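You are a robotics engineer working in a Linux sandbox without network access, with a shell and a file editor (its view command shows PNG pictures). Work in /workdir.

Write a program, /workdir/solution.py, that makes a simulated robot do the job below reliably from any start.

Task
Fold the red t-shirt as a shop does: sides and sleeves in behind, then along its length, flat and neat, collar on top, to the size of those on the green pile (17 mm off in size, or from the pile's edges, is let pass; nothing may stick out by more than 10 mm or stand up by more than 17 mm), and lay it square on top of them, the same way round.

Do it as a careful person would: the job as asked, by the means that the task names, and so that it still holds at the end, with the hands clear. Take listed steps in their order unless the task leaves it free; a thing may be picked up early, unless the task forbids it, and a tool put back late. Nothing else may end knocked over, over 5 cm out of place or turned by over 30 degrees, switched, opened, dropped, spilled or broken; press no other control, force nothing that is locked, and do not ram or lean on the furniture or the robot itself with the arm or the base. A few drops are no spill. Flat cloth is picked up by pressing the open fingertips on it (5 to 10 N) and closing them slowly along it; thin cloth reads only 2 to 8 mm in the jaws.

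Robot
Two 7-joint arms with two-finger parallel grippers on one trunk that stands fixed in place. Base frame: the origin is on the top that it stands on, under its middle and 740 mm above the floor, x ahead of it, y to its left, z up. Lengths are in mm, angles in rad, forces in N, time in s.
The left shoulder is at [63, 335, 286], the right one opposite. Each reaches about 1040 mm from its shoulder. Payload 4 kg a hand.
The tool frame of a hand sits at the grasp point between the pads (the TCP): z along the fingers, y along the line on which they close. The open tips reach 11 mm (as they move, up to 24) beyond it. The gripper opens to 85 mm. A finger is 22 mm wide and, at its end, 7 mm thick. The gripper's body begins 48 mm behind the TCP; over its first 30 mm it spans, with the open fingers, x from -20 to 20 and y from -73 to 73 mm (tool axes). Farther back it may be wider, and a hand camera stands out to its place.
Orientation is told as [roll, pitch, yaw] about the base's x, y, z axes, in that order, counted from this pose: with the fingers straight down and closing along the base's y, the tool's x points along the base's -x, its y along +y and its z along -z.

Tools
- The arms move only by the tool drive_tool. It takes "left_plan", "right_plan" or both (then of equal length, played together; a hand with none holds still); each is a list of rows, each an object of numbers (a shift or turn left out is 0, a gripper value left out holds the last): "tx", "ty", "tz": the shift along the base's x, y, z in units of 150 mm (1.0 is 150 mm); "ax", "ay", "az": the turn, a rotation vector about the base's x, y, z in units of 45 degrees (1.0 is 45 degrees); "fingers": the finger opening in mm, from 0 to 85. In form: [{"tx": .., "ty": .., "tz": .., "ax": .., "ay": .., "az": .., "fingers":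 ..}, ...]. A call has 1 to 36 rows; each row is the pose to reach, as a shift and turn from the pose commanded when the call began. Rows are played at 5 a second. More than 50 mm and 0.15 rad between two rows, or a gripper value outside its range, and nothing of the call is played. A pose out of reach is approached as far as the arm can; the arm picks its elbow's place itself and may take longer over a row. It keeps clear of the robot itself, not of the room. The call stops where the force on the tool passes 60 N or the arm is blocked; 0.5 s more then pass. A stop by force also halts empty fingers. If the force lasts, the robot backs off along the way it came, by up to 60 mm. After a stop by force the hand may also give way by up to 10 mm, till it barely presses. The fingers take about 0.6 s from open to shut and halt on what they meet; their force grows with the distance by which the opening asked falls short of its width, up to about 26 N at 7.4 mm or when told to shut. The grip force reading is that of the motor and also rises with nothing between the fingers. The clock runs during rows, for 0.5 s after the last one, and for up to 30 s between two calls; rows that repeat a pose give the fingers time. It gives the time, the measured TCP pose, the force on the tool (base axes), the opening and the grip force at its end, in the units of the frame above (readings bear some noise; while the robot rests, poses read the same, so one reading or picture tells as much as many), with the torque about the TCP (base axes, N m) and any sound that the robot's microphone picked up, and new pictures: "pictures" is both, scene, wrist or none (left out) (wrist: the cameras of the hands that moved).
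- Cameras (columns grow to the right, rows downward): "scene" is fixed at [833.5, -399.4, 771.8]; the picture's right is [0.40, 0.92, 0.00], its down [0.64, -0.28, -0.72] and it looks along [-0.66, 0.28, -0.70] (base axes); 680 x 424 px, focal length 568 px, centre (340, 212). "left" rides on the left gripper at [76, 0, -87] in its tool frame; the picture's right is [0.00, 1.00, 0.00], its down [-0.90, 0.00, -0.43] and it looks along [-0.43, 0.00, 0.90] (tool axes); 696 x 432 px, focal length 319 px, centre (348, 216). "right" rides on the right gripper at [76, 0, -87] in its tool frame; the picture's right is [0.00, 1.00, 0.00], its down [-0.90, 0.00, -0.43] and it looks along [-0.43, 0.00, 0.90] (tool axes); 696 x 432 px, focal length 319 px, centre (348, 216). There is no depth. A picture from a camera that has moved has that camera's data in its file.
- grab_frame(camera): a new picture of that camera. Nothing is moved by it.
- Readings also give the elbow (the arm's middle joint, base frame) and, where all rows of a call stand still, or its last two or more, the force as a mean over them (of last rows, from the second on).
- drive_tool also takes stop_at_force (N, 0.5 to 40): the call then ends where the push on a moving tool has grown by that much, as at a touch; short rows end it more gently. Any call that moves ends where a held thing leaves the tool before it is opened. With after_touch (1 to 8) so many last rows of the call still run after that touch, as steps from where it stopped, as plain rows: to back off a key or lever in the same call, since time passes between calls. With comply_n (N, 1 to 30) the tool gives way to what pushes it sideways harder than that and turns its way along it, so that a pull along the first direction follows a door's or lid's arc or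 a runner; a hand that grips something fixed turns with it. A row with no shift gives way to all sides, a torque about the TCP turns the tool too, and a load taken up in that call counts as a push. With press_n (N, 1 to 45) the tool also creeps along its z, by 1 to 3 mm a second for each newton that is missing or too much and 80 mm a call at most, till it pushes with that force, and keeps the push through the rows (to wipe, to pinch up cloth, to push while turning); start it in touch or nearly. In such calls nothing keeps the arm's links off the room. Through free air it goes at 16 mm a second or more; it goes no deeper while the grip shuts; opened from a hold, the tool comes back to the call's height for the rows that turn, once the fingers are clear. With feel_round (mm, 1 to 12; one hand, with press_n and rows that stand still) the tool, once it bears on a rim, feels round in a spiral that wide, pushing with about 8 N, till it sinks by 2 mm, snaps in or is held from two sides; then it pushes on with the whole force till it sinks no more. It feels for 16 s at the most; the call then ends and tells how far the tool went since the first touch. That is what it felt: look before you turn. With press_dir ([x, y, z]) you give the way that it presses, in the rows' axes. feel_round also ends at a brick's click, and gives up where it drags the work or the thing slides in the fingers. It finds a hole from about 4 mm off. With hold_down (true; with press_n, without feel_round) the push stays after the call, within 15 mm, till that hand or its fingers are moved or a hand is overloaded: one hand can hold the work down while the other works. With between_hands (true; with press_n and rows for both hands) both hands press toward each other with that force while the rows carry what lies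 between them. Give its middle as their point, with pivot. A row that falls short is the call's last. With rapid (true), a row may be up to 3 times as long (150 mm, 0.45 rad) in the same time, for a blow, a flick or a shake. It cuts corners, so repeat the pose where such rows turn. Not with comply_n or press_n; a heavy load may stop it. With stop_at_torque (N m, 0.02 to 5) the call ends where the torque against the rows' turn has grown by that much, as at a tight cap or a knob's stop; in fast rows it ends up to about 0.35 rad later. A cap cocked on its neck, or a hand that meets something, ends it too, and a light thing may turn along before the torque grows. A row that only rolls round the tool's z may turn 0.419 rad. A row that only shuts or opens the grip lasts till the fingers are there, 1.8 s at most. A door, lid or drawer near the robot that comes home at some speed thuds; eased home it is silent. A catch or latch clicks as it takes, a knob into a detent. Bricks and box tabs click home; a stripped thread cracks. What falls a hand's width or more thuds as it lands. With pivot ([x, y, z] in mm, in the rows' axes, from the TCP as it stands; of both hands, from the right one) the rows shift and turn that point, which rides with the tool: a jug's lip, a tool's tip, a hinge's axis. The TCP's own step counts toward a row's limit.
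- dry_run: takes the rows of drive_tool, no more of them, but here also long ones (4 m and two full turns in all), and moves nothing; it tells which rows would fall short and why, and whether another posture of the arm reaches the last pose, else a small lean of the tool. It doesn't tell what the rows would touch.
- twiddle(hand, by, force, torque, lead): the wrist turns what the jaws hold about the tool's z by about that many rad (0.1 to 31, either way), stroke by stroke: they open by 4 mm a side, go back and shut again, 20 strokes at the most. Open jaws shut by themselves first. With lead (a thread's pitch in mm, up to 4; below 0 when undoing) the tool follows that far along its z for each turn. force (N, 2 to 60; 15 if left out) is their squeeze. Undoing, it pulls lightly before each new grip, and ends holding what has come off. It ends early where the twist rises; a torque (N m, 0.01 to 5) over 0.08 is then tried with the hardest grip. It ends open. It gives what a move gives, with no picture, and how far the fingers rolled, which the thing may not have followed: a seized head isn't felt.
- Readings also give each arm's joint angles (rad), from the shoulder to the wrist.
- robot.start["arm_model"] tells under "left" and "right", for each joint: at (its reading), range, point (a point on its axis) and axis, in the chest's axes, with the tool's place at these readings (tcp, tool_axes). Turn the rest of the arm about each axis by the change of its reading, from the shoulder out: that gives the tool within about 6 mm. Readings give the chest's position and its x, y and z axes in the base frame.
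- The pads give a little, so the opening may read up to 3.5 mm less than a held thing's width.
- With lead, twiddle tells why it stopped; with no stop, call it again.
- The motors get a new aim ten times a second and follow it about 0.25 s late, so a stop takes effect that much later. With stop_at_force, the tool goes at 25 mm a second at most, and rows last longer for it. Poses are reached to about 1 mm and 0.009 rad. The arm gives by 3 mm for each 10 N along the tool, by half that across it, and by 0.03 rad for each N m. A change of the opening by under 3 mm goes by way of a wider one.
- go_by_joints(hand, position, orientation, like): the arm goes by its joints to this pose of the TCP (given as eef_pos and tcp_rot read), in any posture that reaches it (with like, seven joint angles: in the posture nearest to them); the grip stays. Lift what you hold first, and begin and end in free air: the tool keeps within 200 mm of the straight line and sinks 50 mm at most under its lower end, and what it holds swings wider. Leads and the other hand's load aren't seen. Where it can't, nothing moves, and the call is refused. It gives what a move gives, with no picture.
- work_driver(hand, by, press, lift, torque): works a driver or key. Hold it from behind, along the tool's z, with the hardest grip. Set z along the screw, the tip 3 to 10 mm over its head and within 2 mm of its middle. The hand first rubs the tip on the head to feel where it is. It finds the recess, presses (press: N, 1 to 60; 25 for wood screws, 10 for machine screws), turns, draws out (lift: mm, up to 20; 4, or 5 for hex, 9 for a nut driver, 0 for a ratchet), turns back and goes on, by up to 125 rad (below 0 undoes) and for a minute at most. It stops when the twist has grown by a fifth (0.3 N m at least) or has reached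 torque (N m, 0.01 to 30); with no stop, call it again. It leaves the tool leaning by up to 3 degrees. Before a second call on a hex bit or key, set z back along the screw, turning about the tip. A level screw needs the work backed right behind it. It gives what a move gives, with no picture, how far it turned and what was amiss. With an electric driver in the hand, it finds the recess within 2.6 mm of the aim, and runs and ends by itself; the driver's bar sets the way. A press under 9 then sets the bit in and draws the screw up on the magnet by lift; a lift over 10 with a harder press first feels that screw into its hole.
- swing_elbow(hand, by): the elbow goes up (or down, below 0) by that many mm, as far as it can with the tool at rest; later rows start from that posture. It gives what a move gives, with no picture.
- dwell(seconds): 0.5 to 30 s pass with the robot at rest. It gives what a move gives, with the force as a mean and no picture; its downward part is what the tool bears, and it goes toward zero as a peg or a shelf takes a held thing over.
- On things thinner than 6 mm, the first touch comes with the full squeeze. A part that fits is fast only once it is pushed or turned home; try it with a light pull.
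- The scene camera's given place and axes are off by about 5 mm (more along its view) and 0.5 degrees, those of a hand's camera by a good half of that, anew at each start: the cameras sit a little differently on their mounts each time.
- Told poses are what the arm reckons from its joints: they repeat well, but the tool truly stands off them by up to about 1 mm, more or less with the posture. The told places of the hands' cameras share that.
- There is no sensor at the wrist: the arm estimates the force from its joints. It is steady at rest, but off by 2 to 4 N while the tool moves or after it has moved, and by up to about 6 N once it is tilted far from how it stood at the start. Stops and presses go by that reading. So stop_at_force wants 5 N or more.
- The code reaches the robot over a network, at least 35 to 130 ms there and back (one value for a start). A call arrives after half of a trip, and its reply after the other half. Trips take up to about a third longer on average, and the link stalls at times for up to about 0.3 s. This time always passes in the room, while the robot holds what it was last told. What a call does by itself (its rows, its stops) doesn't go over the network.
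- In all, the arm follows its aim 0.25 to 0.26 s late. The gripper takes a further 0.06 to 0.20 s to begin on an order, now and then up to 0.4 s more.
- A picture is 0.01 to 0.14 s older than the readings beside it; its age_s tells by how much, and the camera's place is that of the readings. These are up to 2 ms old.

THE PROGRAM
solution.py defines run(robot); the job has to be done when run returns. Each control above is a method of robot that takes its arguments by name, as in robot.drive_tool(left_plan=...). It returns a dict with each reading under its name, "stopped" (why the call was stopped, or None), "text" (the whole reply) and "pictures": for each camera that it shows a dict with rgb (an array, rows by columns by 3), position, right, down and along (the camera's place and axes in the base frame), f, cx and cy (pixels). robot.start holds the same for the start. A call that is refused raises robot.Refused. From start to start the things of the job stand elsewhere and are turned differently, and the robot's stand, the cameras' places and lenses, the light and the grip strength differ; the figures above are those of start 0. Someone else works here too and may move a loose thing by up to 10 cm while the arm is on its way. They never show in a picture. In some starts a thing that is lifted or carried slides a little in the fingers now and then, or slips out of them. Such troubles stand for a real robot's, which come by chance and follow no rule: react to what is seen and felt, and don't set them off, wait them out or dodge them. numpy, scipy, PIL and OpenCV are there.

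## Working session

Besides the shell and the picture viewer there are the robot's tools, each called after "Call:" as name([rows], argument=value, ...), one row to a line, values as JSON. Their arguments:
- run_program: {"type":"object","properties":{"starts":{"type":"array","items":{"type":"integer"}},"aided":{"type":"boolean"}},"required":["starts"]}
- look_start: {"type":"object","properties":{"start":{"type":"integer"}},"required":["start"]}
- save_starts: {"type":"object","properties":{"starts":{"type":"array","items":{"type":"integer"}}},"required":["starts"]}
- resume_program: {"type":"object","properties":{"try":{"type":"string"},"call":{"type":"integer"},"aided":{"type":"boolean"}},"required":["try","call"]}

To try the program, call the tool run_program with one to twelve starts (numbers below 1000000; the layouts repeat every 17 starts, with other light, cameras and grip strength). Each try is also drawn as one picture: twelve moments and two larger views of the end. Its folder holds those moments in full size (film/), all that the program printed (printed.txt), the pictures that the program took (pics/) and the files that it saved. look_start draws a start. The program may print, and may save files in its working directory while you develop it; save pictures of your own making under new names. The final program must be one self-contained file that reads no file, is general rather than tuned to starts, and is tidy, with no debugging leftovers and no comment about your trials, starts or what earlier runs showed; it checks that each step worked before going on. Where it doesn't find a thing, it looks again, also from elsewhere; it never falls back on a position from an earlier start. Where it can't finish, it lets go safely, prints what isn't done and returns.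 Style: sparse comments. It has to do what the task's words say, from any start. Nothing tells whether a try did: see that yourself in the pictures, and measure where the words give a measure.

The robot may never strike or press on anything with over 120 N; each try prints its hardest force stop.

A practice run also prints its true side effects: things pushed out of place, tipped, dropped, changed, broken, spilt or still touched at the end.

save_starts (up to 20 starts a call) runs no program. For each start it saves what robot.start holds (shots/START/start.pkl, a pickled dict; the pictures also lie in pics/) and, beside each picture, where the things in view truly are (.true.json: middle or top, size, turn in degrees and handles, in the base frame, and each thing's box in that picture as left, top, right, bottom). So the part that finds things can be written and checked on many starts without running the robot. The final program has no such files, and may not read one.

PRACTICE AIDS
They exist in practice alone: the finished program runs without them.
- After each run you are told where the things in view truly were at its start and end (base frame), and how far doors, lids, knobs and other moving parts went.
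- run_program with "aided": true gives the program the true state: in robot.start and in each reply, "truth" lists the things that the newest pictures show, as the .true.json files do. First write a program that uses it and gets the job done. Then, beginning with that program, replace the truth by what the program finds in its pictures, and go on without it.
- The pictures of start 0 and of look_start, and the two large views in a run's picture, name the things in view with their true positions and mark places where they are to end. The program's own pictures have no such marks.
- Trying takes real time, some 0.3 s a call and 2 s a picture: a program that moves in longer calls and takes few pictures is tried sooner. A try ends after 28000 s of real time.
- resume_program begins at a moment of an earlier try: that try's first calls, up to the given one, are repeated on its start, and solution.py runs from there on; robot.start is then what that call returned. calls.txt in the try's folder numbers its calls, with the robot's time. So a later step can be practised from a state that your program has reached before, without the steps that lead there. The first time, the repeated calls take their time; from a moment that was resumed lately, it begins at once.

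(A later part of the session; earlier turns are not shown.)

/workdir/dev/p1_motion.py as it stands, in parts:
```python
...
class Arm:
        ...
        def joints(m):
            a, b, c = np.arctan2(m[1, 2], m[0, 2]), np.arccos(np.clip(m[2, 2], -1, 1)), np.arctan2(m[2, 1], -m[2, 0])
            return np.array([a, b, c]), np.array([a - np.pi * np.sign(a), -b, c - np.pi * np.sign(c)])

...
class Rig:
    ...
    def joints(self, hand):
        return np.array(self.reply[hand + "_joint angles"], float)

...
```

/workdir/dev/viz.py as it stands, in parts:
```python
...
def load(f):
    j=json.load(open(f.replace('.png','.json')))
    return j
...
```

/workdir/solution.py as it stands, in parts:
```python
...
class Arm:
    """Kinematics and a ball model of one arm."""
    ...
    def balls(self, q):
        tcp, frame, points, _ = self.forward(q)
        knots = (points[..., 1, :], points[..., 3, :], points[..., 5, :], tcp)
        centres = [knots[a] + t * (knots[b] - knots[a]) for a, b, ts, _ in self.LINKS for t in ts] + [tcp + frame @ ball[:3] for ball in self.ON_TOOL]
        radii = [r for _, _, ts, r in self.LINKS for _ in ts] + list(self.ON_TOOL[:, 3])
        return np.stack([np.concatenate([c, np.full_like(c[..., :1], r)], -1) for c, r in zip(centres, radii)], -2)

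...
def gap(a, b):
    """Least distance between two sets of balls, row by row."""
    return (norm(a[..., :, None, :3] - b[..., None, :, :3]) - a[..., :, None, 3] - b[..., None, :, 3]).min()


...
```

```bash
cd /workdir/dev; cat p5_fold.py p6_job.py p9_scan.py wrap.py
```

```text
# ---------------------------------------------------------------- folding

CREASE = 88.0                           # from the shirt's middle line to a side fold
FOLD = 226.0                            # from the collar's tips to the fold across
STRIP = Frame((393, -452), 3)           # where the shirt lies once its sides are in
ALONG = np.arange(50, 411, 45)          # places along the strip


class Folder(Spreader):
    pile_view = None

    def find_pile(self):
        """Finds the top shirt of the green pile, from straight above it."""
        near = self.pile and self.pile.out((0, PACKET_LENGTH / 2))
        places = [(310, 200), (300, 60), (230, 280), (330, -200)]
        for _ in range(8):
            if near is None and not places:
                break
            spot = places.pop(0) if near is None else near
            view = self.look("left", spot, 385, range(90, 181, 15), PILE_TOP - 12)
            mask, near = view.pile(), None
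            if mask.sum() > 0.15 * PACKET.area:
                frame, off = PACKET.fit(mask, view.seen & ~grown(view.shirt(), 4))
                near = frame.out((0, PACKET_LENGTH / 2))
                print("pile", near, frame.turn, (off < 8).mean(), mask.sum() / PACKET.area)
                if norm(near - spot) < 30 and (off < 8).mean() > 0.7:
                    self.pile, self.pile_view = frame, (spot, 385, [self.pose["left"][3]])
                    return
        raise Trouble("the green pile is not in sight")

    def close_look(self):
        return Shirt(self.look("right", (324, -225), 510, plane=7))

    def pins(self, shirt, frame, u, taper=0):
        """Where the right hand takes the shoulder and the left hand the hem on the line u."""
        return {"right": frame.out((u + taper, shirt.across(frame, 0, u + taper)[0] + 16)), "left": frame.out((u, shirt.across(frame, 0, u)[1] - 15))}

    def fold_far_side(self, shirt, frame):
        """Hangs the shirt from its far fold line and lays it out again, that side and its sleeve underneath."""
        pins = self.pins(shirt, frame, CREASE)
        middle, span = (pins["left"] + pins["right"]) / 2, norm(pins["left"] - pins["right"]) + self.var.get("taut", 10)
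        turn = nearest(frame.turn, STRIP.turn)
        end, out = STRIP.out((CREASE - 16, 31 + span / 2)), STRIP.axes[0]
        stations = [(middle - 10 * out, 60, turn, 0), (middle - 70 * out, 240, turn, 0)]
        stations += [(end - back * out, z, STRIP.turn + more, lean) for back, z, more, lean in
                     ((255, 365, 5, 0), (255, 335, 5, 0), (235, 245, 4, 5), (163, 160, 3, 10), (80, 75, 1, 15), (25, 24, 0, 20), (0, 13, 0, 20))]
        paths = self.approach({h: [self.grip(h, pins[h], 0, yaw, 40) +
                                   [self.reachable(h, pose(c - SIDE[h] * span / 2 * unit(a + 90), z, yaw + a - turn, -lean * out)) for c, z, a, lean in stations]
                                   for yaw in yaws_for(turn)] for h in HANDS})
        self.aim(paths, shirt.mask, None)
        self.pinch(paths)
        self.carry(paths, 3, 6, rest=4)
        self.carry(paths, 6, step=35)
        self.release(HANDS, 30)

    def along_fold(self, shirt):
        """The frame that has the far fold on u = CREASE and the collar's tips on v = 0, if the shirt lies well along it."""
        frame, vs = STRIP, np.arange(60, LENGTH - 45, 15)
        for _ in range(3):
            frame = frame.at(0, frame.into(shirt.border)[:, 1].min())
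            edge = np.array([shirt.across(frame, 1, v)[1] for v in vs])
            slope, u = np.polyfit(vs, edge, 1)
            frame = frame.at(u - CREASE, 0, -np.degrees(np.arctan(slope)))
        neck, off = shirt.fit(NECK + 1e-3, frame)
        bent, aside, length = np.abs(edge - u - slope * vs).max(), frame.into(neck.origin)[0], frame.into(shirt.border)[:, 1].max()
        hem = [shirt.across(frame, 0, u)[1] for u in (-70, -35, 0, 35, 70)]
        print("edge", frame.origin, "%.1f bent %.1f aside %.1f length %.0f neck %.2f" % (frame.turn, bent, aside, length, share(off, NECK, 8)), np.array(hem))
        if not shirt.face_up or bent > 8 or abs(aside) > 18 or abs(length - LENGTH - 2) > 16 or np.ptp(hem) > 24:
            raise Spoilt("the side fold is not straight")
        return frame

    def fold_near_side(self):
        """Raises the near fold line until its side and sleeve hang free, and lays it back over them."""
        shirt = self.close_look()
        frame = self.along_fold(shirt)
        sides = np.array([shirt.across(frame, 1, v)[0] for v in range(220, 410, 30)])
        print("sides", sides)
        if np.abs(sides + BODY).max() > 28:
            raise Spoilt("the near side does not lie flat")
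        pins, out = self.pins(shirt, frame, -CREASE, self.var.get("taper", 0)), -frame.axes[0]
        stations = ((35, 55, 0), (80, 125, 0), (160, 172, 0), (155, 150, 0), (100, 108, 8), (55, 55, 16), (28, 22, 22), (17, 14, 22))
        paths = self.approach({h: [self.grip(h, pins[h], 0, yaw, 40, shift=-19 * out) +
                                   [self.reachable(h, pose(pins[h] - back * out - SIDE[h] * self.var.get("taut", 10) / 2 * frame.axes[1], z, yaw, -lean * out)) for back, z, lean in stations]
                                   for yaw in yaws_for(frame.turn)] for h in HANDS})
        self.aim(paths, shirt.mask, None)
        self.pinch(paths)
        self.carry(paths, 3, 6, step=35, rest=4)
        self.carry(paths, 6, step=25)
        self.release(HANDS, 30)

    def strip(self):
        """The shirt with both sides in, its frame and its two edges, if it is as wide as it should be."""
        shirt = self.close_look()
        frame = self.along_fold(shirt)
        edges = np.array([shirt.across(frame, 1, v) for v in ALONG])
        widths = edges[:, 1] - edges[:, 0]
        print("widths", np.array([widths]))
        if widths.min() < 152 or widths.max() > 196:
            raise Spoilt("the strip is not as wide as it should be")
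        return shirt, frame, edges

    def crease(self):
        """Presses both side folds, so that they stay shut while the strip hangs."""
        _, frame, edges = self.strip()
        near, far = (frame.out(np.c_[edges[:, k] + inset, ALONG]) for k, inset in enumerate((10, -10)))
        if self.var.get("creasing", 1):
            self.pat("right", np.vstack([far[::-1], near]), 1, frame.turn + 90)

    def hanging(self, fold, side, ahead):
        """Paths that hang the strip from its fold line and lay it on the pile, collar first.

        The hands pinch near the middle, where the folded-in sides hang in balance, and so they lean apart;
        over the pile both also lean by `side` away from the wall and by `ahead` toward the collar.
        """
        half, apart, twist = self.var.get("u", 33), self.var.get("apart", 23.5), self.var.get("twist", 0)
        goal = Frame(self.pile.out((0, PACKET_LENGTH - 23)), nearest(self.pile.turn, fold.turn))
        over, way, high = goal.out((0, -213)), goal.axes[1], PILE_TOP + 255
        stations = [(fold.origin, z, fold.turn, 0, 0, 1) for z in (60, 170, high)]
        stations += [(fold.origin + (t ** 2, t) * (over - fold.origin), high, fold.turn + t * (goal.turn - fold.turn), t * ahead, t, 1)
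                     for t in (0.2, 0.4, 0.6, 0.8, 1)]
        stations += [(goal.out((0, -back)), PILE_TOP + z, goal.turn, lean, 1, w) for back, z, lean, w in
                     ((213, 220, ahead, 1), (175, 183, ahead, 1), (115, 118, ahead, 1), (50, 50, 20, 0.5), (15, 26, 20, 0), (0, 20, 20, 0))]
        return {h: [self.grip(h, fold.out((s * half, 0)), 3, yaw, 44, -s * apart * fold.axes[0]) +
                    [self.reachable(h, pose(c + s * (half + w * self.var.get("wider", 0)) * unit(a), z, yaw + a - fold.turn, -lean * way - (s * (apart + w * twist) + k * side) * unit(a)))
                     for c, z, a, lean, k, w in stations] for yaw in yaws_for(fold.turn + 90)] for h, s in SIDE.items()}

    def fold_and_stack(self):
        self.find_pile()
        shirt, frame, edges = self.strip()
        fold = frame.at(edges[ALONG < 300].mean(), FOLD)
        paths = self.approach(self.best_of((self.hanging(fold, side, ahead) for side in (0, 8, 16, 24, 32) for ahead in (28, 20)), 5))
        self.aim(paths, shirt.mask & ~shirt.view.white(), together=True)
        self.pinch(paths, self.var.get('least', 4.5))
        self.carry(paths, 3, 9, step=40)
        self.carry(paths, 9, 11, step=30, rest=6)
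        if self.var.get('shots'): self.move({h: self.pose[h] for h in HANDS}, pictures='both')
        self.carry(paths, 11, step=25)
        self.release(HANDS, 34)

    def packet(self):
        """How far the folded shirt is off the pile under it, as a share of what is let pass."""
        view = self.look("left", *self.pile_view, PILE_TOP + 15)
        mask = with_print(view.shirt())
        if mask.sum() < 0.5 * PACKET.area:
            raise Spoilt("the shirt does not lie on the pile")
        frame, off = PACKET.fit(mask, view.seen, near=self.pile)
        local = self.pile.into(border(mask, 2)[0])
        edges = np.r_[local.min(0), local.max(0)] - (-PACKET_WIDTH / 2, 0, PACKET_WIDTH / 2, PACKET_LENGTH)
        own = frame.into(border(mask, 2)[0])
        size = np.ptp(own, axis=0)
        print("packet edges", edges, "size", size, "turn %.1f" % (frame.turn - self.pile.turn), "worst %.1f" % np.nanmax(off), "green", view.green().sum())
        profile = np.array([np.sort(local[np.abs(local[:, 1] - v) < 6, 0])[[0, -1]] for v in range(35, 210, 28)])
        print("profile", np.array([profile[:, 0]]).round(), np.array([profile[:, 1]]).round(), np.diff(profile).T.round())
        return local

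    def smooth(self):
        """Pats the packet flat along its sides and its fold."""
        local = self.packet()
        vs = np.arange(45, 200, 38)
        edges = np.array([np.sort(local[np.abs(local[:, 1] - v) < 6, 0])[[0, -1]] for v in vs])
        near, far = (np.c_[edges[:, k] + inset, vs] for k, inset in enumerate((16, -16)))
        self.pat("left", self.pile.out(np.vstack([far, [(30, 205), (-30, 205)], near[::-1]])), PILE_TOP + 6, self.pile.turn + 90)


# ---------------------------------------------------------------- the job

class Job(Folder):
    STAGES = ("spread", "fold_near_side", "crease", "fold_and_stack", "smooth", "check")

    def __init__(self, robot):
        super().__init__(robot)
        self.stage, self.lays, self.misses = 0, [], 0

    def ways(self, shirt):
        """The steps that suit the shirt as it lies, the best first."""
        since_heap = len(list(itertools.takewhile(lambda way: way != self.by_far_ends, self.lays[::-1])))
        if shirt.area > 0.32 and self.misses < 2:
            whole, off = shirt.fit(1.0)
            top, top_off = shirt.fit(0.1 + TOP + NECK)
            hem, hem_off = shirt.fit(0.1 + HEM)
            body, shoulders, bottom = share(off, ~SLEEVES, 10), share(top_off, TOP, 12), share(hem_off, HEM, 12)
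            shoulders *= abs(nearest(top.turn - whole.turn, 0)) < 20
            bottom *= abs(nearest(hem.turn - whole.turn, 0)) < 10
            print("area %.2f body %.2f neck %.2f top %.2f hem %.2f up %d" % (shirt.area, body, share(top_off, NECK, 7), shoulders, bottom, shirt.face_up), whole.origin, round(whole.turn % 360))
            in_place = shirt.face_up and abs(nearest(whole.turn - FLAT.turn, 0)) < 35
            if in_place and body > 0.88 and shoulders > 0.93 and bottom > 0.87 and share(top_off, NECK, 7) > 0.8:
                yield self.fold_far_side, shirt.fit(~SLEEVES + 0.01, whole)[0]
            if since_heap < 8:
                last = self.lays[-1:]
                if bottom > 0.89 and (last == [self.by_shoulders] or shoulders < 0.93 and last != [self.by_hem]):
                    yield self.by_hem, hem
                if self.lays[-2:] != [self.by_shoulders] * 2 and (shoulders > 0.92 or shoulders > 0.7 and body > 0.55):
                    yield self.by_shoulders, top
                if bottom > 0.89:
                    yield self.by_hem, hem
        yield self.by_far_ends, self.lays.count(self.by_far_ends) + self.misses

    def spread(self):
        """Lays the shirt out once more; True when it lay flat and its first side is folded in."""
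        if self.pile is None:
            self.find_pile()
        shirt = self.survey()
        for way, how in self.ways(shirt):
            print("== do", way.__name__)
            try:
                way(shirt, how)
            except OutOfReach as trouble:
                print("== skip", trouble)
                if self.lifted:
                    raise
            else:
                self.lays = [] if way == self.fold_far_side else self.lays + [way]
                return way == self.fold_far_side
        raise Trouble("no part of the shirt is in reach")

    def check(self):
        self.packet()

    def work(self):
        """Goes through the stages; returns the one that could not be done, or None."""
        for _ in range(self.var.get("n", 30)):
            self.lifted = False
            try:
                if self.stage:
                    print("== do", self.STAGES[self.stage])
                self.stage += getattr(self, self.STAGES[self.stage])() is not False
                self.misses = 0
            except Trouble as trouble:
                print("== trouble", trouble)
                self.misses += 1
                if self.stage and (self.lifted or isinstance(trouble, Spoilt) or self.misses > 3):
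                    self.stage, self.misses = 0, 0
                self.let_go()
            if self.stage == len(self.STAGES):
                return None
        return self.STAGES[self.stage]


def run(robot):
    job = Job(robot)
    job.var = robot.var
    job.stage = job.var.get("stage", 0)
    print("== end", job.work())


def run(robot):
    job = Job(robot)
    job.var = robot.var
    job.stage = job.var.get("stage", 0)
    if job.var.get("only"):
        for name in job.var["only"]:
            print("== do", name)
            getattr(job, name)()
        return
    left = job.work()
    print("== end", left)
import os, sys, time, json, pickle, traceback
import numpy as np
np.set_printoptions(precision=1, suppress=True, linewidth=200)
class Logged:
    def __init__(self, robot, var):
        self._r, self.var, self.start, self.Refused = robot, var, robot.start, robot.Refused
        self.last = robot.start; self.t0 = time.time(); self.n = 0; self.truth = {}; self.note(robot.start)
    def note(self, r):
        for th in r.get("truth") or []:
            self.truth[th["name"]] = th
    def shirt(self):
        return self.truth["red t-shirt"]
    def __getattr__(self, name):
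        f = getattr(self._r, name)
        def call(**kw):
            r = f(**kw); self.n += 1; self.note(r)
            if name != "dry_run":
                J = lambda x: {h: x[h + "_joint angles"] for h in ("left", "right")}
                if "runs" in os.getcwd():
                    with open("joints.jsonl", "a") as o: o.write(json.dumps(dict(n=self.n, name=name, kw=kw, q0=J(self.last), q1=J(r), stopped=r.get("stopped")), default=float) + "\n")
                self.last = r
            if name == "dry_run": print("#%d dry" % self.n, r["text"]); return r
            hands = [h for h in ("left", "right") if h + "_plan" in kw or kw.get("hand") == h]
            s = "#%d %s t%.1f r%.0f" % (self.n, name[:5], r.get("time", 0), time.time() - self.t0)
            for h in hands:
                s += " | %s %s F%s w%.1f/%.0f" % (h[0], np.round(r[h + "_eef_pos"]).astype(int).tolist(), np.round(r[h + "_force"]).astype(int).tolist(), r[h + "_width"], r[h + "_finger_force"])
            if r.get("pictures"): s += " pics:" + ",".join(r["pictures"])
            if r.get("stopped"): s += " STOPPED " + r["stopped"]
            for line in r.get("text", "").split("\n"):
                if "leant" in line or "out of reach" in line or ("sound" in line) or "heard" in line or "would" in line or "left the" in line: s += " !! " + line
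            print(s)
            th = [t for t in r.get("truth") or [] if t["name"] == "red t-shirt"]
            if th and str(th) != getattr(self, "_last", None) and any(r[h + "_width"] < 20 or r[h + "_eef_pos"][2] < 170 for h in hands):
                self._last = str(th); t = th[0]
                print("      T", np.array(t.get("own_corners", []), int).tolist(), "neck", t.get("neck"), "top", t.get("top_z"), "open", t.get("lies_open"), {k: v for k, v in t.items() if k not in ("own_corners", "neck", "top_z", "lies_open", "name", "corners", "centre")})
            sys.stdout.flush()
            return r
        return call
def wrapped(run, robot, variants):
    import re
    m = re.search(r"start(\d+)", os.getcwd())
    s = int(m.group(1)) if m else getattr(robot, "s", 0)
    m = re.search(r"runs/(\d+)_", os.getcwd())
    if m and "r%d" % int(m.group(1)) in variants: s = "r%d" % int(m.group(1))
    out = sys.stdout
    if "runs" in os.getcwd(): sys.stdout = open("log.txt", "w")
    try:
        run(Logged(robot, dict(variants.get('all', {}), **variants.get(s, {}))))
    except Exception:
        traceback.print_exc(file=sys.stdout); print(traceback.format_exc()[-300:], file=out)
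    finally:
        sys.stdout.flush(); sys.stdout = out
```

```bash
cd /workdir/dev; cat t16.py; cat mock.py; cat t7.py | head -60; cat t17.py; cat trace.py
```

```text
exec(open('t7.py').read().split("for up in")[0])
g.pile=Frame((326,131),91+180).at(0,-114.5)
for v in eval(sys.argv[1]):
    g.var=v; print(v,end=' ')
    g.best_of((g.hanging(STRIP.at(0,FOLD), side, ahead) for side in (0,8, 16) for ahead in (28, 20)), 5)
import pickle, json, numpy as np, sys, cv2
sys.path.insert(0, "/workdir")
from kin import *
class Refused(Exception): pass
class Mock:
    """kinematics only; pictures are flat polygons drawn on the table by a script"""
    Refused = Refused
    def __init__(self, s, scene=None):
        self.s = s; self.scene = scene; self.npic = 0
        self.start = pickle.load(open(f"/workdir/shots/{s}/start.pkl", "rb"))
        self.truth = self.start["truth"] = json.load(open(f"/workdir/shots/{s}/pics/000_scene.true.json"))["things"]
        self.arm = {h: Arm(self.start, h) for h in ("left", "right")}
        self.q = {h: np.array(self.start[h + "_joint angles"]) for h in self.arm}
        self.cmd = {h: self.arm[h].fk(self.q[h])[:2] for h in self.arm}
        self.t = 0; self.w = {h: 85 for h in self.arm}; self.opens = 0
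    def cam(self, h):
        x, R, _, _ = self.arm[h].fk(self.q[h])
        return dict(position=x + R @ [76, 0, -87], right=R @ [0, 1, 0], down=R @ [-.9024, 0, -.4308], along=R @ [-.4308, 0, .9024], f=318.8, cx=348., cy=216.)
    def reply(self, cams=()):
        r = dict(self.start); r["time"] = self.t; r["text"] = ""
        for h in self.arm:
            x, R, P, A = self.arm[h].fk(self.q[h])
            r[h + "_eef_pos"] = x; r[h + "_tcp_rot"] = Rot.from_matrix(R @ R0).as_euler("xyz"); r[h + "_joint angles"] = self.q[h].tolist(); r[h+"_width"]=max(3.5,self.w[h])
            if P[3, 1] > 372 or P[5, 1] > 385: print("   !! WALL", h, P[3], P[5])
        r["pictures"] = {}
        for c in cams:
            p = self.cam(c); p["rgb"] = self.scene(self, p); r["pictures"][c] = p
        r["truth"] = self.truth
        return r
    def drive_tool(self, left_plan=None, right_plan=None, rapid=False, pictures=None, **kw):
        for h, plan in (("left", left_plan), ("right", right_plan)):
            if not plan: continue
            assert len(plan) <= 36
            p0, Ra = self.cmd[h]; pl, Rl = p0, Ra
            for i, row in enumerate(plan):
                p = p0 + 150 * np.array([row.get(k, 0) for k in ("tx", "ty", "tz")])
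                R = Rot.from_rotvec(np.pi / 4 * np.array([row.get(k, 0) for k in ("ax", "ay", "az")])).as_matrix() @ Ra
                k = 3 if rapid else 1
                assert np.linalg.norm(p - pl) <= 50 * k and np.linalg.norm(Rot.from_matrix(R @ Rl.T).as_rotvec()) <= .15 * k, (h, i, p - pl)
                pl, Rl = p, R
                self.q[h], e, f = self.arm[h].ik(p, R, self.q[h])
                w = row.get("fingers", self.w[h])
                if self.w[h] == 0 and w > 0: self.opens += 1
                self.w[h] = w
                if e > 2 or f > .02: print("   !! short", h, i, p, round(e), round(f, 2), np.round(self.q[h], 2).tolist())
                P = self.arm[h].fk(self.q[h])[2]
                if P[3, 1] > 372 or P[5, 1] > 385: print("   !! WALL", h, P[3], P[5])
            self.cmd[h] = p, R
        self.t += .6 + .2 * len(left_plan or right_plan)
        return self.reply([h for h, p in (("left", left_plan), ("right", right_plan)) if p] if pictures else ())
    def go_by_joints(self, hand, position, orientation, like):
        R = Rot.from_euler("xyz", orientation).as_matrix() @ R0
        q, e, f = self.arm[hand].ik(np.array(position), R, like)
        self.t += 1.2 + 1.5 * np.abs(q - self.q[hand]).max(); self.q[hand] = q; self.cmd[hand] = np.array(position), R
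        return self.reply()
    def grab_frame(self, camera): self.t += .1; return self.reply([camera])
    def dwell(self, seconds): self.t += seconds; return self.reply()
def draw(p, polys):
    im = np.full((432, 696, 3), 150, np.uint8)
    for poly, z, col in polys:
        v = np.c_[poly, np.full(len(poly), z)] - p["position"]; d = np.maximum(v @ p["along"], 1)
        uv = np.c_[p["cx"] + p["f"] * (v @ p["right"]) / d, p["cy"] + p["f"] * (v @ p["down"]) / d]
        cv2.fillPoly(im, [np.clip(uv, -1e4, 1e4).round().astype(np.int32)], col)
    return im
from mock import *
import solution as S, diag, time
from solution import *
from piles import PILES
np.set_printoptions(precision=0,suppress=True,linewidth=200)
class Stop(Exception): pass
class G(S.Job):
    var={}
    def approach(self,o,*a):
        t=time.time(); c=self.plan(o)[0]; print('  clear %.0f  %.1fs'%(c,time.time()-t))
        if c<5: diag.why(self,{h:v[:3] for h,v in o.items()},S)
        raise Stop
    def close_look(self): return self.sh
g=G(Mock(9))
class Sh(Shirt):
    def __init__(s,poly,up=True):
        s.mask=filled(poly); s.border=border(s.mask,2)[0]; s.face_up=up
        s.view=type('V',(),dict(seen=np.ones(SHAPE,bool)))
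def T(f,*a):
    print(f.__name__)
    try: f(*a)
    except Stop: pass
for up in (0,1):
    T(g.by_shoulders,Sh(TURNED.out(SHIRT.points),up),TURNED); T(g.by_hem,Sh(FLAT.out(SHIRT.points),up),FLAT)
T(g.fold_far_side,Sh(FLAT.out(SHIRT.points)),FLAT)
o=SHIRT.points.copy(); o[:,0]=np.minimum(o[:,0],88); g.sh=Sh(STRIP.out(o)); T(g.fold_near_side)
o[:,0]=np.maximum(o[:,0],-88); g.sh=Sh(STRIP.out(o)); T(g.crease)
for span in (260,320,400,480,560):
    print('span',span,end=' ')
    for yl,yr in ((90,90),(90,270),(270,90),(270,270)):
        print('%.0f'%g.plan({'left':[g.spreading('left',yl,span)],'right':[g.spreading('right',yr,span)]})[0],end=' ')
    print()
for s,c,yaw,_ in PILES:
    g.pile=Frame(c,yaw+180).at(0,-114.5); print(s,c,yaw,end=' ')
    g.packet=lambda: PACKET.points
    T(g.smooth)
    g.best_of((g.hanging(STRIP.at(0,FOLD), side, ahead) for side in (8, 16, 0, 24, 32) for ahead in (28, 20)), 5)
import sys,glob,re; sys.path.insert(0,'/workdir')
import viz, numpy as np, cv2
# close looks at the strip, in order
ims=[]
for d in sys.argv[2:]:
    fs=[f for f in sorted(glob.glob(d+'/pics/*right.png')) if 490<viz.load(f)['position'][2]<530 and viz.load(f)['along'][2]<-.97]
    for f in fs:
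        im,px=viz.top(f,z=7,box=(200,530,-500,30),scale=.5,grid=0)
        cv2.putText(im,d.split('_')[-1][5:]+':'+f[-13:-10],(2,11),0,.4,(255,255,0),1); ims.append(im)
viz.sheet(ims,int(sys.argv[1]))
import sys,re,json,numpy as np; sys.path.insert(0,'/workdir')
from solution import Frame
np.set_printoptions(precision=0,suppress=True,linewidth=200)
# own corners in the shirt's frame at the last strip look and at the end
for d in sys.argv[1:]:
    L=open(d+'/log.txt').read().split('\n'); T=None; out={}; stage=None; pile=None
    for l in L:
        if l.startswith('== do'): stage=l[6:]
        m=re.match(r'\s+T (\[\[.*\]\]) neck (\[.*?\]) top (\S+)',l)
        if m:
            T=np.array(json.loads(m[1])+[json.loads(m[2])]); 
            if stage in('fold_near_side','crease','fold_and_stack') and stage not in out and fr_stage==stage: out[stage]=np.c_[fr.into(T[:,:2]),T[:,2]],m[3]
            if stage=='smooth': out['end']=np.c_[pile.into(T[:,:2]),T[:,2]-42],m[3]
        m=re.match(r'edge \[(.*?)\] (\S+)',l)
        if m: fr=Frame(np.array(m[1].split(),float),float(m[2])); fr_stage=stage; out.pop(stage,None)
        m=re.match(r'pile \[(.*?)\] (\S+)',l)
        if m: pile=Frame(np.array(m[1].split(),float),float(m[2])).at(0,-114.5)
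        if 'fr_stage' not in dir(): fr_stage=None
    print(d[-11:])
    for k in ('fold_near_side','fold_and_stack','end'):
        if k in out: print('   %-8s'%k[-8:],' '.join('(%4d %3d %2d)'%tuple(p) for p in out[k][0]),out[k][1])
```

```bash
cd /workdir/runs; ls; for d in 030_start*; do echo "== $d"; grep -E "^== (do|trouble|skip|end)" $d/log.txt | sed 's/== do //; s/== //' | tr '\n' ';' | cut -c1-900; echo; done; nproc; df -h /workdir | tail -1
```

```text
002_start7
003_start0
004_start7
005_start0
005_start12
005_start16
005_start7
006_start1
006_start10
006_start11
006_start13
006_start14
006_start2
006_start3
006_start4
006_start5
006_start6
006_start8
006_start9
007_start12
007_start14
007_start16
007_start2
007_start4
007_start6
007_start7
007_start9
008_start17
008_start18
008_start19
008_start20
008_start21
008_start22
008_start23
008_start24
008_start25
008_start26
008_start27
008_start28
009_start26
010_start26
011_start26
012_start19
013_start26
014_start26
015_start26
016_start26
017_start26
018_start26
019_start26
020_start26
021_start0
021_start1
021_start10
021_start11
021_start2
021_start3
021_start4
021_start5
021_start6
021_start7
021_start8
021_start9
022_start0
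022_start1
022_start10
022_start11
022_start2
022_start3
022_start4
022_start5
022_start6
022_start7
022_start8
022_start9
023_start6
024_start6
025_start6
026_start6
027_start6
028_start6
029_start6
030_start0
030_start1
030_start10
030_start11
030_start2
030_start3
030_start4
030_start5
030_start6
030_start7
030_start8
030_start9
031_start3
032_start3
033_start3
== 030_start0
by_far_ends;by_far_ends;by_far_ends;by_far_ends;by_far_ends;by_far_ends;trouble the cloth did not draw out;by_far_ends;by_shoulders;by_hem;by_shoulders;fold_far_side;fold_near_side;crease;fold_and_stack;smooth;check;end None;

== 030_start1
by_far_ends;by_hem;by_shoulders;fold_far_side;fold_near_side;crease;fold_and_stack;trouble too little cloth in the right hand;fold_and_stack;trouble the shirt is no longer where it was seen;fold_and_stack;smooth;check;end None;

== 030_start10
by_far_ends;by_shoulders;by_hem;by_shoulders;fold_far_side;fold_near_side;crease;fold_and_stack;trouble too little cloth in the right hand;fold_and_stack;trouble the side fold is not straight;by_far_ends;by_shoulders;by_shoulders;skip the arms have no room there;by_far_ends;by_far_ends;by_far_ends;by_shoulders;skip the cloth lies too near an edge;by_hem;by_shoulders;fold_far_side;fold_near_side;crease;fold_and_stack;smooth;check;end None;

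== 030_start11
by_far_ends;by_shoulders;by_hem;by_shoulders;fold_far_side;fold_near_side;trouble the side fold is not straight;by_shoulders;skip the arms have no room there;by_far_ends;by_shoulders;by_shoulders;skip the arms have no room there;by_far_ends;by_shoulders;fold_far_side;fold_near_side;crease;fold_and_stack;trouble the shirt is no longer where it was seen;fold_and_stack;trouble the shirt is no longer where it was seen;fold_and_stack;smooth;check;end None;

== 030_start2
by_far_ends;by_shoulders;by_far_ends;by_shoulders;by_hem;by_shoulders;by_hem;by_shoulders;by_hem;by_shoulders;fold_far_side;fold_near_side;crease;fold_and_stack;smooth;check;end None;

== 030_start3
by_far_ends;by_hem;by_shoulders;fold_far_side;fold_near_side;crease;fold_and_stack;smooth;check;end None;

== 030_start4
by_far_ends;by_far_ends;by_shoulders;fold_far_side;fold_near_side;crease;trouble the side fold is not straight;by_far_ends;by_far_ends;by_shoulders;by_far_ends;by_far_ends;by_shoulders;by_hem;by_shoulders;fold_far_side;fold_near_side;crease;fold_and_stack;smooth;check;end None;

== 030_start5
by_far_ends;by_shoulders;by_hem;by_shoulders;by_hem;by_shoulders;by_shoulders;skip the arms have no room there;by_far_ends;by_far_ends;by_shoulders;fold_far_side;fold_near_side;crease;fold_and_stack;trouble no way for the left arm: it found no way there; nothing moved;fold_and_stack;trouble no way for the left arm: it found no way there; nothing moved;fold_and_stack;smooth;check;end None;

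== 030_start6
by_far_ends;by_shoulders;by_hem;by_shoulders;fold_far_side;fold_near_side;crease;fold_and_stack;smooth;check;end None;

== 030_start7
by_far_ends;by_shoulders;skip the cloth lies too near an edge;by_far_ends;by_shoulders;fold_far_side;fold_near_side;crease;trouble the side fold is not straight;by_far_ends;by_far_ends;by_far_ends;by_shoulders;by_shoulders;skip the arms have no room there;by_far_ends;by_far_ends;by_far_ends;by_far_ends;by_shoulders;trouble no way for the left arm: it found no way there; nothing moved;by_shoulders;trouble no way for the left arm: it found no way there; nothing moved;by_far_ends;by_shoulders;by_shoulders;skip the arms have no room there;by_far_ends;by_shoulders;fold_far_side;fold_near_side;crease;fold_and_stack;trouble too little cloth in the left hand;fold_and_stack;smooth;check;end None;

== 030_start8
by_far_ends;by_shoulders;by_hem;by_shoulders;fold_far_side;fold_near_side;crease;fold_and_stack;smooth;check;end None;

== 030_start9
by_far_ends;by_far_ends;by_shoulders;by_hem;by_shoulders;by_hem;by_shoulders;fold_far_side;fold_near_side;crease;fold_and_stack;smooth;check;end None;

2
/dev/vda        252G  2.6G   79G   4% /
```

```bash
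cd /workdir/runs; grep -B6 -A6 "no way for" 030_start5/log.txt | cut -c1-220 | grep -v "^      T"; echo ------; grep -B6 -A3 "no way for" 030_start7/log.txt | cut -c1-220| grep -v "^      T"; ls 030_start5; tail -3 030_start5/calls.txt | cut -c1-300; grep -n "go_by" 030_start5/calls.txt | tail -12 | cut -c1-300
```

```text
#142 drive t673.4 r2056 | r [281, -225, 402] F[0, -2, 0] w85.1/0 pics:right
edge [ 394.  -454.1] 2.8 bent 1.5 aside -4.0 length 431 neck 1.00 [430.9 429.5 428.6 431.2 429.8]
widths [[173.  173.1 174.2 176.6 177.5 179.6 180.5 184.  184.5]]
choices [ -6.5 -16.1   9. ]
approach clear 9
#143 go_by t679.5 r2062 | r [426, -227, 152] F[1, 0, 1] w85.1/0
== trouble no way for the left arm: it found no way there; nothing moved
== do fold_and_stack
approach clear 44
#144 go_by t680.4 r2063 | l [255, 279, 278] F[-1, 1, 2] w85.1/0
#145 drive t681.1 r2064 | l [255, 279, 278] F[-1, 1, 2] w85.1/0 pics:left
pile [289.6 259.5] 240.0316289934537 1.0 0.9747291892853193
approach clear 39
--
#147 drive t685.9 r2068 | r [282, -226, 402] F[-1, 0, 1] w85.1/0 pics:right
edge [ 393.8 -454. ] 2.7 bent 1.5 aside -4.0 length 431 neck 1.00 [430.9 429.4 428.9 431.1 429.9]
widths [[173.2 173.  174.3 175.7 177.7 179.3 180.9 183.5 185. ]]
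choices [9.4]
approach clear 9
#148 go_by t690.9 r2073 | r [426, -226, 152] F[1, 0, 1] w85.1/0
== trouble no way for the left arm: it found no way there; nothing moved
== do fold_and_stack
approach clear 44
#149 go_by t691.7 r2074 | l [255, 279, 278] F[0, 1, 2] w85.1/0
#150 drive t692.5 r2075 | l [255, 279, 278] F[0, 1, 2] w85.1/0 pics:left
pile [289.5 259.5] 239.9905175641059 1.0 0.975029139519811
approach clear 40
------
#182 drive t806.8 r2606 | r [234, -201, 533] F[1, -2, 1] w85.2/0 pics:right
area 0.62 body 0.62 neck 1.00 top 1.00 hem 0.00 up 0 [401.7 -51.9] 131
== do by_shoulders
choices [-1.4]
approach clear -1
#183 go_by t813.7 r2611 | r [286, 10, 154] F[0, -1, 1] w85.2/0
== trouble no way for the left arm: it found no way there; nothing moved
approach clear 61
#184 go_by t817.7 r2613 | r [233, -201, 533] F[0, -1, 2] w85.2/0
#185 drive t818.4 r2614 | r [233, -201, 533] F[1, -1, 2] w85.2/0 pics:right
area 0.62 body 0.61 neck 1.00 top 1.00 hem 0.00 up 0 [401.8 -52.1] 131
== do by_shoulders
choices [-1.1]
approach clear -1
#186 go_by t825.7 r2620 | r [286, 11, 154] F[-1, -1, 1] w85.2/0
== trouble no way for the left arm: it found no way there; nothing moved
approach clear 61
#187 go_by t829.7 r2622 | r [233, -201, 533] F[3, -2, 1] w85.2/0
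#188 drive t830.5 r2624 | r [233, -201, 533] F[4, -2, 1] w85.2/0 pics:right
calls.txt
film
film.png
joints.jsonl
log.txt
pics
printed.txt
solution.py
174 789.5 s drive_tool
175 790.7 s drive_tool
176 791.8 s drive_tool
144:144 680.4 s go_by_joints
146:146 685.1 s go_by_joints
148:148 690.9 s go_by_joints
149:149 691.7 s go_by_joints
151:151 696.5 s go_by_joints
153:153 703.4 s go_by_joints
154:154 711.9 s go_by_joints
161:161 742.6 s go_by_joints
162:162 750.6 s go_by_joints
164:164 756.6 s go_by_joints
168:168 780.6 s go_by_joints
170:170 784.6 s go_by_joints
```

```bash
cd /workdir/runs; grep "      T" 030_start3/log.txt | tail -1; python3 -c "
import json
import glob
f=sorted(glob.glob('030_start3/pics/*.true.json'))
print(f[-1:] )
if f: print(json.dumps(json.load(open(f[-1])))[:3000])
"; cat 030_start3/printed.txt | tail -20
```

```text
      T [[254, 105, 47], [256, 187, 46], [265, 104, 62], [297, 126, 56]] neck [216.0, 130.0, 43.0] top 79.0 open 0.29 {}
[]
s)
    ~~~~~~~~~~~^^^^^^
  File "solution.py", line 299, in settle
    raise Trouble("a move fell short: %s" % self.reply["stopped"])
<run_path>.Trouble: a move fell short: stopped in row 5 (left hand): the arm was blocked (upper arm on something outside); the commanded pose is now the measured one
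```

```bash
cd /workdir/runs; sed -n '/^#150 /,/^#156 /p' 030_start5/log.txt | grep -v "^      T" | cut -c1-200; python3 -c "
import json,numpy as np
np.set_printoptions(precision=2,suppress=True,linewidth=200)
for l in open('030_start5/joints.jsonl'):
    j=json.loads(l)
    if j['n'] in (143,148,153,154): print(j['n'],j['kw']['hand'],np.array(j['kw']['position']),np.array(j['kw']['orientation']),np.array(j['kw']['like']),'\n   L',np.array(j['q0']['left']),np.array(j['q1']['left']),'\n   R',np.array(j['q0']['right']),np.array(j['q1']['right']))
for l in open('030_start7/joints.jsonl'):
    j=json.loads(l)
    if j['n'] in (183,186): print(j['n'],j['kw']['hand'],np.array(j['kw']['position']),np.array(j['kw']['orientation']),np.array(j['kw']['like']),'\n   L',np.array(j['q0']['left']),np.array(j['q1']['left']),'\n   R',np.array(j['q0']['right']),np.array(j['q1']['right']))
"; cat ../dev/piles.py; cat ../dev/diag.py
```

```text
#150 drive t692.5 r2075 | l [255, 279, 278] F[0, 1, 2] w85.1/0 pics:left
pile [289.5 259.5] 239.9905175641059 1.0 0.975029139519811
approach clear 40
#151 go_by t696.5 r2078 | r [282, -225, 402] F[1, -1, 1] w85.1/0
#152 drive t697.2 r2080 | r [282, -225, 402] F[1, -2, 0] w85.1/0 pics:right
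edge [ 394.4 -454.4] 2.8 bent 1.6 aside -3.9 length 432 neck 1.00 [431.3 429.8 429.1 431.4 430.2]
widths [[173.7 173.1 174.  176.2 177.5 179.7 180.3 184.  185.2]]
choices [ -6.8 -16.1   9. ]
approach clear 9
#153 go_by t703.4 r2086 | r [426, -227, 152] F[1, 0, 2] w85.1/0
#154 go_by t711.9 r2092 | l [341, -231, 152] F[0, 0, 0] w85.1/0
#155 drive t713.1 r2094 | l [341, -231, 79] F[-1, -1, 2] w44.1/0 | r [426, -227, 80] F[0, -1, 2] w44.5/0 pics:right,left
drift {'left': array([ 2., -2.]), 'right': array([-4., -3.])}
#156 drive t721.5 r2150 | l [342, -236, 31] F[1, 0, 6] w7.2/15 | r [427, -230, 30] F[1, -2, 10] w6.5/18
143 right [ 426.1  -226.31  152.01] [-0.   -0.41 -3.09] [-0.1   0.71 -0.53  1.56  0.21  1.35 -0.43] 
   L [-0.89 -0.53 -0.44  2.29 -0.48  1.23  1.15] [-0.89 -0.53 -0.44  2.29 -0.48  1.23  1.15] 
   R [ 0.69 -0.38 -0.02  1.9   0.23  1.36 -0.73] [-0.09  0.7  -0.52  1.56  0.2   1.35 -0.42]
148 right [ 425.93 -226.24  152.01] [ 0.   -0.41 -3.09] [-0.1   0.71 -0.53  1.56  0.21  1.35 -0.43] 
   L [-0.89 -0.53 -0.44  2.29 -0.48  1.23  1.15] [-0.89 -0.53 -0.44  2.29 -0.48  1.23  1.15] 
   R [ 0.7  -0.39 -0.02  1.9   0.23  1.36 -0.73] [-0.09  0.7  -0.51  1.56  0.2   1.35 -0.41]
153 right [ 426.35 -226.57  152.01] [ 0.   -0.41 -3.09] [-0.1   0.71 -0.53  1.56  0.21  1.35 -0.43] 
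   L [-0.89 -0.53 -0.44  2.29 -0.48  1.23  1.15] [-0.89 -0.53 -0.44  2.29 -0.48  1.23  1.15] 
   R [ 0.7  -0.38 -0.02  1.9   0.23  1.37 -0.73] [-0.1   0.7  -0.52  1.56  0.21  1.35 -0.42]
154 left [ 341.31 -230.7   152.01] [ 0.    0.41 -3.09] [ 1.3   0.82 -0.    1.21  0.46  1.07 -1.56] 
   L [-0.89 -0.53 -0.44  2.29 -0.48  1.23  1.15] [ 1.31  0.82  0.04  1.21  0.43  1.07 -1.54] 
   R [-0.1   0.7  -0.52  1.56  0.21  1.35 -0.42] [-0.1   0.7  -0.52  1.56  0.21  1.35 -0.42]
183 right [285.38  10.86 154.  ] [0.   0.   2.28] [ 0.71  0.45 -0.38  1.86  0.21  0.87 -2.05] 
   L [0.3  0.41 0.01 1.28 0.   1.45 0.23] [0.3  0.41 0.01 1.28 0.   1.45 0.23] 
   R [ 0.97 -0.35 -0.03  1.45  0.27  1.81 -0.91] [ 0.74  0.45 -0.33  1.86  0.19  0.87 -2.03]
186 right [284.51  11.23 154.  ] [0.   0.   2.28] [ 0.71  0.45 -0.38  1.86  0.21  0.87 -2.05] 
   L [0.3  0.41 0.01 1.28 0.   1.45 0.23] [0.3  0.41 0.01 1.28 0.   1.45 0.23] 
   R [ 0.96 -0.35 -0.04  1.45  0.27  1.81 -0.91] [ 0.73  0.45 -0.34  1.85  0.19  0.87 -2.03]
import json,glob
PILES=[]
for s in range(17):
    t=[x for f in glob.glob(f"/workdir/shots/{s}/pics/*.true.json") for x in json.load(open(f))["things"] if x['name'].startswith('folded')]
    if t:
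        p=max(t,key=lambda x:x['centre'][2]); PILES.append((s,p['centre'][:2],p['yaw'],p['centre'][2]))
if __name__=='__main__':
    for p in PILES: print(p)
import numpy as np
def why(g, options, S):
    for hand, paths in options.items():
        arm=g.arm[hand]
        for i, path in enumerate(paths):
            out=[]
            for sw in (0,-10,10,-20,20,-36,36):
                q=arm.posture(path[0], sw)
                if q is None: out.append('noIK'); continue
                qs,good=arm.follow(q[None],np.array([path]),3)
                if not good[0]: out.append('short'); continue
                worst=(1e9,'')
                for k,q in enumerate(qs[0]):
                    b=arm.balls(q); sl=np.minimum(q-arm.limit[:,0],arm.limit[:,1]-q)
                    for v,n in ((arm.slack(q)+10,'j%d'%(sl.argmin()+1)),(S.gap(b[2:],g.trunk),'trunk'),((S.ROOM_LEFT-b[1:,1]-b[1:,3]).min(),'wall'),((b[:,0]-b[:,3]-S.ROOM_BACK).min(),'back')):
                        if v<worst[0]: worst=(v,'%s@%.1f'%(n,k/3))
                out.append('%.0f %s'%worst)
            print('   ',hand,i,'yaw %.0f>%.0f'%(path[0][3],path[-1][3]),out)
```

```bash
cd /workdir/dev; python3 trace.py ../runs/030_start{0,1,2,3,5,6,8,9} ../runs/031_start3 | cut -c1-150; cd ../runs; grep -hE "^packet|^profile" 030_start{0,1,2,3,5,6,8,9}/log.txt 031_start3/log.txt | cut -c1-200; cat ../shots/3/pics/000_scene.true.json | head -c 2500
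```

```text
/030_start0
   ear_side (  29 433  2) (-122 432 12) (-191  98  1) ( -38  90  2) (  -2   8  3) 30.0
   nd_stack (  20 408  2) ( -60 396  2) (  36  98  7) ( -50 104  1) (  -7  21  3) 28.0
   end      (  55  42  4) ( -56  45 11) (  -9  45 14) ( -25  65  6) (  -9   0 -2) 74.0
/030_start1
   ear_side (  41 434  2) (-138 437  4) (-195 107  1) ( -21 103  2) ( -15  13  2) 31.0
   nd_stack (  29 407  2) ( -25 405  2) (  36 123  5) ( -24 123  1) (   1  32  2) 30.0
   end      (  20  39 18) ( -58  45  4) (  35  62 16) (  -5  72 13) ( -26  22  1) 77.0
/030_start2
   ear_side (  34 437  2) (-117 435  2) (-186 126  1) ( -28 105  2) ( -11  13  2) 27.0
   nd_stack (  29 417  2) ( -38 410  7) (  45 131  7) ( -31 118  1) (   5  30  2) 28.0
   end      (  42  44 15) ( -89  31  4) (  40  79 23) ( -13  86 12) ( -11  14  1) 75.0
/030_start3
   ear_side (  29 437  2) (-120 430 12) (-181 101  1) ( -32 107  1) (   3   5  2) 29.0
   nd_stack (  26 413  2) ( -33 402  1) (  47  99  7) ( -34 124  1) (   9  24  2) 26.0
   end      (  20  41  5) ( -61  46  4) (  22  52 20) (   1  85 14) (  -5   4  1) 79.0
/030_start5
   ear_side (  31 434  2) (-111 436  3) (-180 108 11) ( -32  95  1) (  -8  11  2) 28.0
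   nd_stack (  20 407  2) ( -40 407  4) (  49 122  5) ( -39 111  1) (   0  28  2) 27.0
   end      (   8  32  5) ( -77  43  1) (  30  64 19) ( -37  77 13) ( -19  12  1) 73.0
/030_start6
   ear_side (  22 436  2) (-123 432 12) (-193 102  1) (   4 137  1) (   1  10  2) 25.0
   nd_stack (  24 411  2) ( -33 410  2) (  29 102  6) (   5 145  1) (  12  28  2) 31.0
   end      (  27  39  4) ( -43  33  5) (  27  50 16) (   4  76  5) (  -2   4  1) 76.0
/030_start8
   ear_side (  38 433  2) (-131 434 13) (-207 107  1) ( -28 104  1) ( -18  10  2) 27.0
   nd_stack (  24 413  2) ( -39 409  2) (  43 113  5) ( -37 116  3) (  -1  24  2) 26.0
   end      (  45  28  7) ( -42  41  7) (  39  52 19) ( -23  78 16) ( -17   4  1) 73.0
/030_start9
   ear_side (  29 427  2) (-122 435  4) (-199 105  1) ( -43  99  3) ( -19   7  2) 28.0
   nd_stack (  22 408  2) ( -32 415  4) (  49 126  4) ( -47 119  2) (  -1  25  2) 28.0
   end      (  17  59  6) ( -48  34  1) (  48  86 14) (  -8  86 17) ( -14   5  1) 79.0
/031_start3
   nd_stack (  30 434  2) ( -31 423  2) (  42  82  7) ( -37 110  1) (   3  10  2) 23.0
packet edges [-18.6  -7.6   4.4  -6.3] size [212.2 230.7] turn 0.2 worst 32.4 green 0
packet edges [-16.8  -9.    8.7  -6.1] size [211.5 230.6] turn -1.9 worst 32.3 green 0
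packet edges [-19.9   6.1  -3.4   6.1] size [205.1 228. ] turn -6.9 worst 23.4 green 83
packet edges [-22.8   4.7  -1.    7.5] size [209.4 229. ] turn -7.4 worst 26.9 green 30
packet edges [-17.7   0.   -5.3   0.4] size [201.4 229.3] turn -0.3 worst 16.9 green 0
packet edges [-17.8   1.7  -3.3  -3.7] size [203.2 223.6] turn 0.6 worst 17.7 green 0
packet edges [-10.   -1.4  -3.   -5.8] size [196.  225.4] turn -1.0 worst 14.8 green 0
packet edges [-13.   -2.8  -4.1  -7. ] size [197.3 225.9] turn -1.2 worst 15.5 green 0
packet edges [-20.9   1.8 -10.8   0.1] size [196.6 220.5] turn -4.4 worst 12.2 green 0
packet edges [-20.6  -0.4  -6.6  -4.2] size [195.2 222.3] turn -5.7 worst 10.0 green 14
packet edges [-10.9   1.   -0.4  -0.8] size [199.5 227.2] turn -0.1 worst 15.7 green 0
packet edges [-11.2  -1.7  -0.4  -4.6] size [199.8 225.9] turn -0.2 worst 16.3 green 0
packet edges [-12.    0.6   0.7  -2.5] size [201.9 225.9] turn -2.2 worst 15.3 green 0
packet edges [-12.8  -1.3  -0.3  -3.5] size [202.2 227.2] turn -2.6 worst 16.1 green 0
packet edges [-4.2  1.8 -8.5  1.2] size [184.7 227.4] turn -1.2 worst 13.8 green 25
packet edges [-1.2 -0.8 -5.3 -0.4] size [184.9 229.4] turn 0.2 worst 13.8 green 0
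packet edges [-9.6 -2.1  2.  -6.5] size [200.5 224.8] turn -0.1 worst 17.3 green 0
profile [[-104. -102.  -99.  -95.  -92.  -86.  -85.]] [[93. 96. 95. 93. 93. 93. 92.]] [[197. 198. 194. 188. 185. 179. 177.]]
{"time_s": 0.0, "things": [{"name": "red t-shirt", "centre": [243.0, -129.0, 26.0], "corners": [[359.0, -116.0, 5.0], [268.0, -32.0, 31.0], [115.0, -86.0, 7.0], [256.0, -243.0, 8.0]], "top_z": 73.0, "own_corners": [[224.0, -130.0, 1.0], [278.0, -169.0, 1.0], [313.0, -193.0, 5.0], [153.0, -89.0, 1.0]], "lies_open": 0.24, "neck": [290.0, -234.0, 1.0], "box": [255, 288, 384, 407]}, {"name": "folded t-shirt", "centre": [326.0, 131.0, 31.0], "size": [189.0, 229.0, 21.0], "yaw": 91.0, "tilt": 0, "foot_top_z": [21.0, 42.0], "box": [270, 183, 356, 266]}, {"name": "folded t-shirt", "centre": [316.0, 127.0, 10.0], "size": [189.0, 229.0, 21.0], "yaw": 89.0, "tilt": 0, "foot_top_z": [-2.0, 22.0], "box": [268, 237, 354, 276]}]}
```

```bash
cd /workdir/dev; cat > t18.py <<'E'
import sys,json,pickle,numpy as np; sys.path.insert(0,'/workdir')
import solution as S
st=pickle.load(open('/workdir/shots/9/start.pkl','rb'))
arm={h:S.Arm(st,h) for h in S.HANDS}
for d in sys.argv[1:]:
    w=[];g=[]
    for l in open(d+'/joints.jsonl'):
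        j=json.loads(l); b={h:arm[h].balls(np.array(j['q1'][h])) for h in arm}
        w.append((450-(b['left'][1:,1]+b['left'][1:,3]).max(),j['n'])); g.append((S.gap(b['left'],b['right']),j['n']))
    print(d[-11:],'wall',['%.0f@%d'%x for x in sorted(w)[:4]],'arms',['%.0f@%d'%x for x in sorted(g)[:3]])
E
python3 t18.py ../runs/030_start*
```

```text
/030_start0 wall ['37@193', '46@175', '53@174', '54@182'] arms ['3@175', '4@176', '4@174']
/030_start1 wall ['16@112', '44@96', '45@94', '46@95'] arms ['-8@84', '-7@76', '-1@90']
030_start10 wall ['21@236', '32@233', '38@220', '40@218'] arms ['-5@86', '-3@109', '0@83']
030_start11 wall ['20@184', '32@166', '43@167', '44@168'] arms ['-11@81', '-11@148', '-9@156']
/030_start2 wall ['41@176', '45@158', '47@8', '47@9'] arms ['-1@48', '1@158', '2@154']
/030_start3 wall ['1@96', '41@91', '47@81', '48@70'] arms ['-1@77', '3@81', '4@80']
/030_start4 wall ['2@219', '49@214', '49@204', '63@2'] arms ['-8@37', '2@204', '5@203']
/030_start5 wall ['28@175', '45@158', '52@167', '57@164'] arms ['-7@104', '-6@105', '-1@106']
/030_start6 wall ['23@106', '42@89', '61@11', '61@4'] arms ['2@89', '4@88', '6@90']
/030_start7 wall ['10@299', '22@302', '43@300', '43@285'] arms ['-11@230', '-6@205', '-5@113']
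/030_start8 wall ['22@89', '32@105', '36@88', '38@87'] arms ['2@87', '3@83', '4@88']
/030_start9 wall ['21@141', '45@123', '46@138', '49@125'] arms ['1@123', '4@122', '5@124']
```

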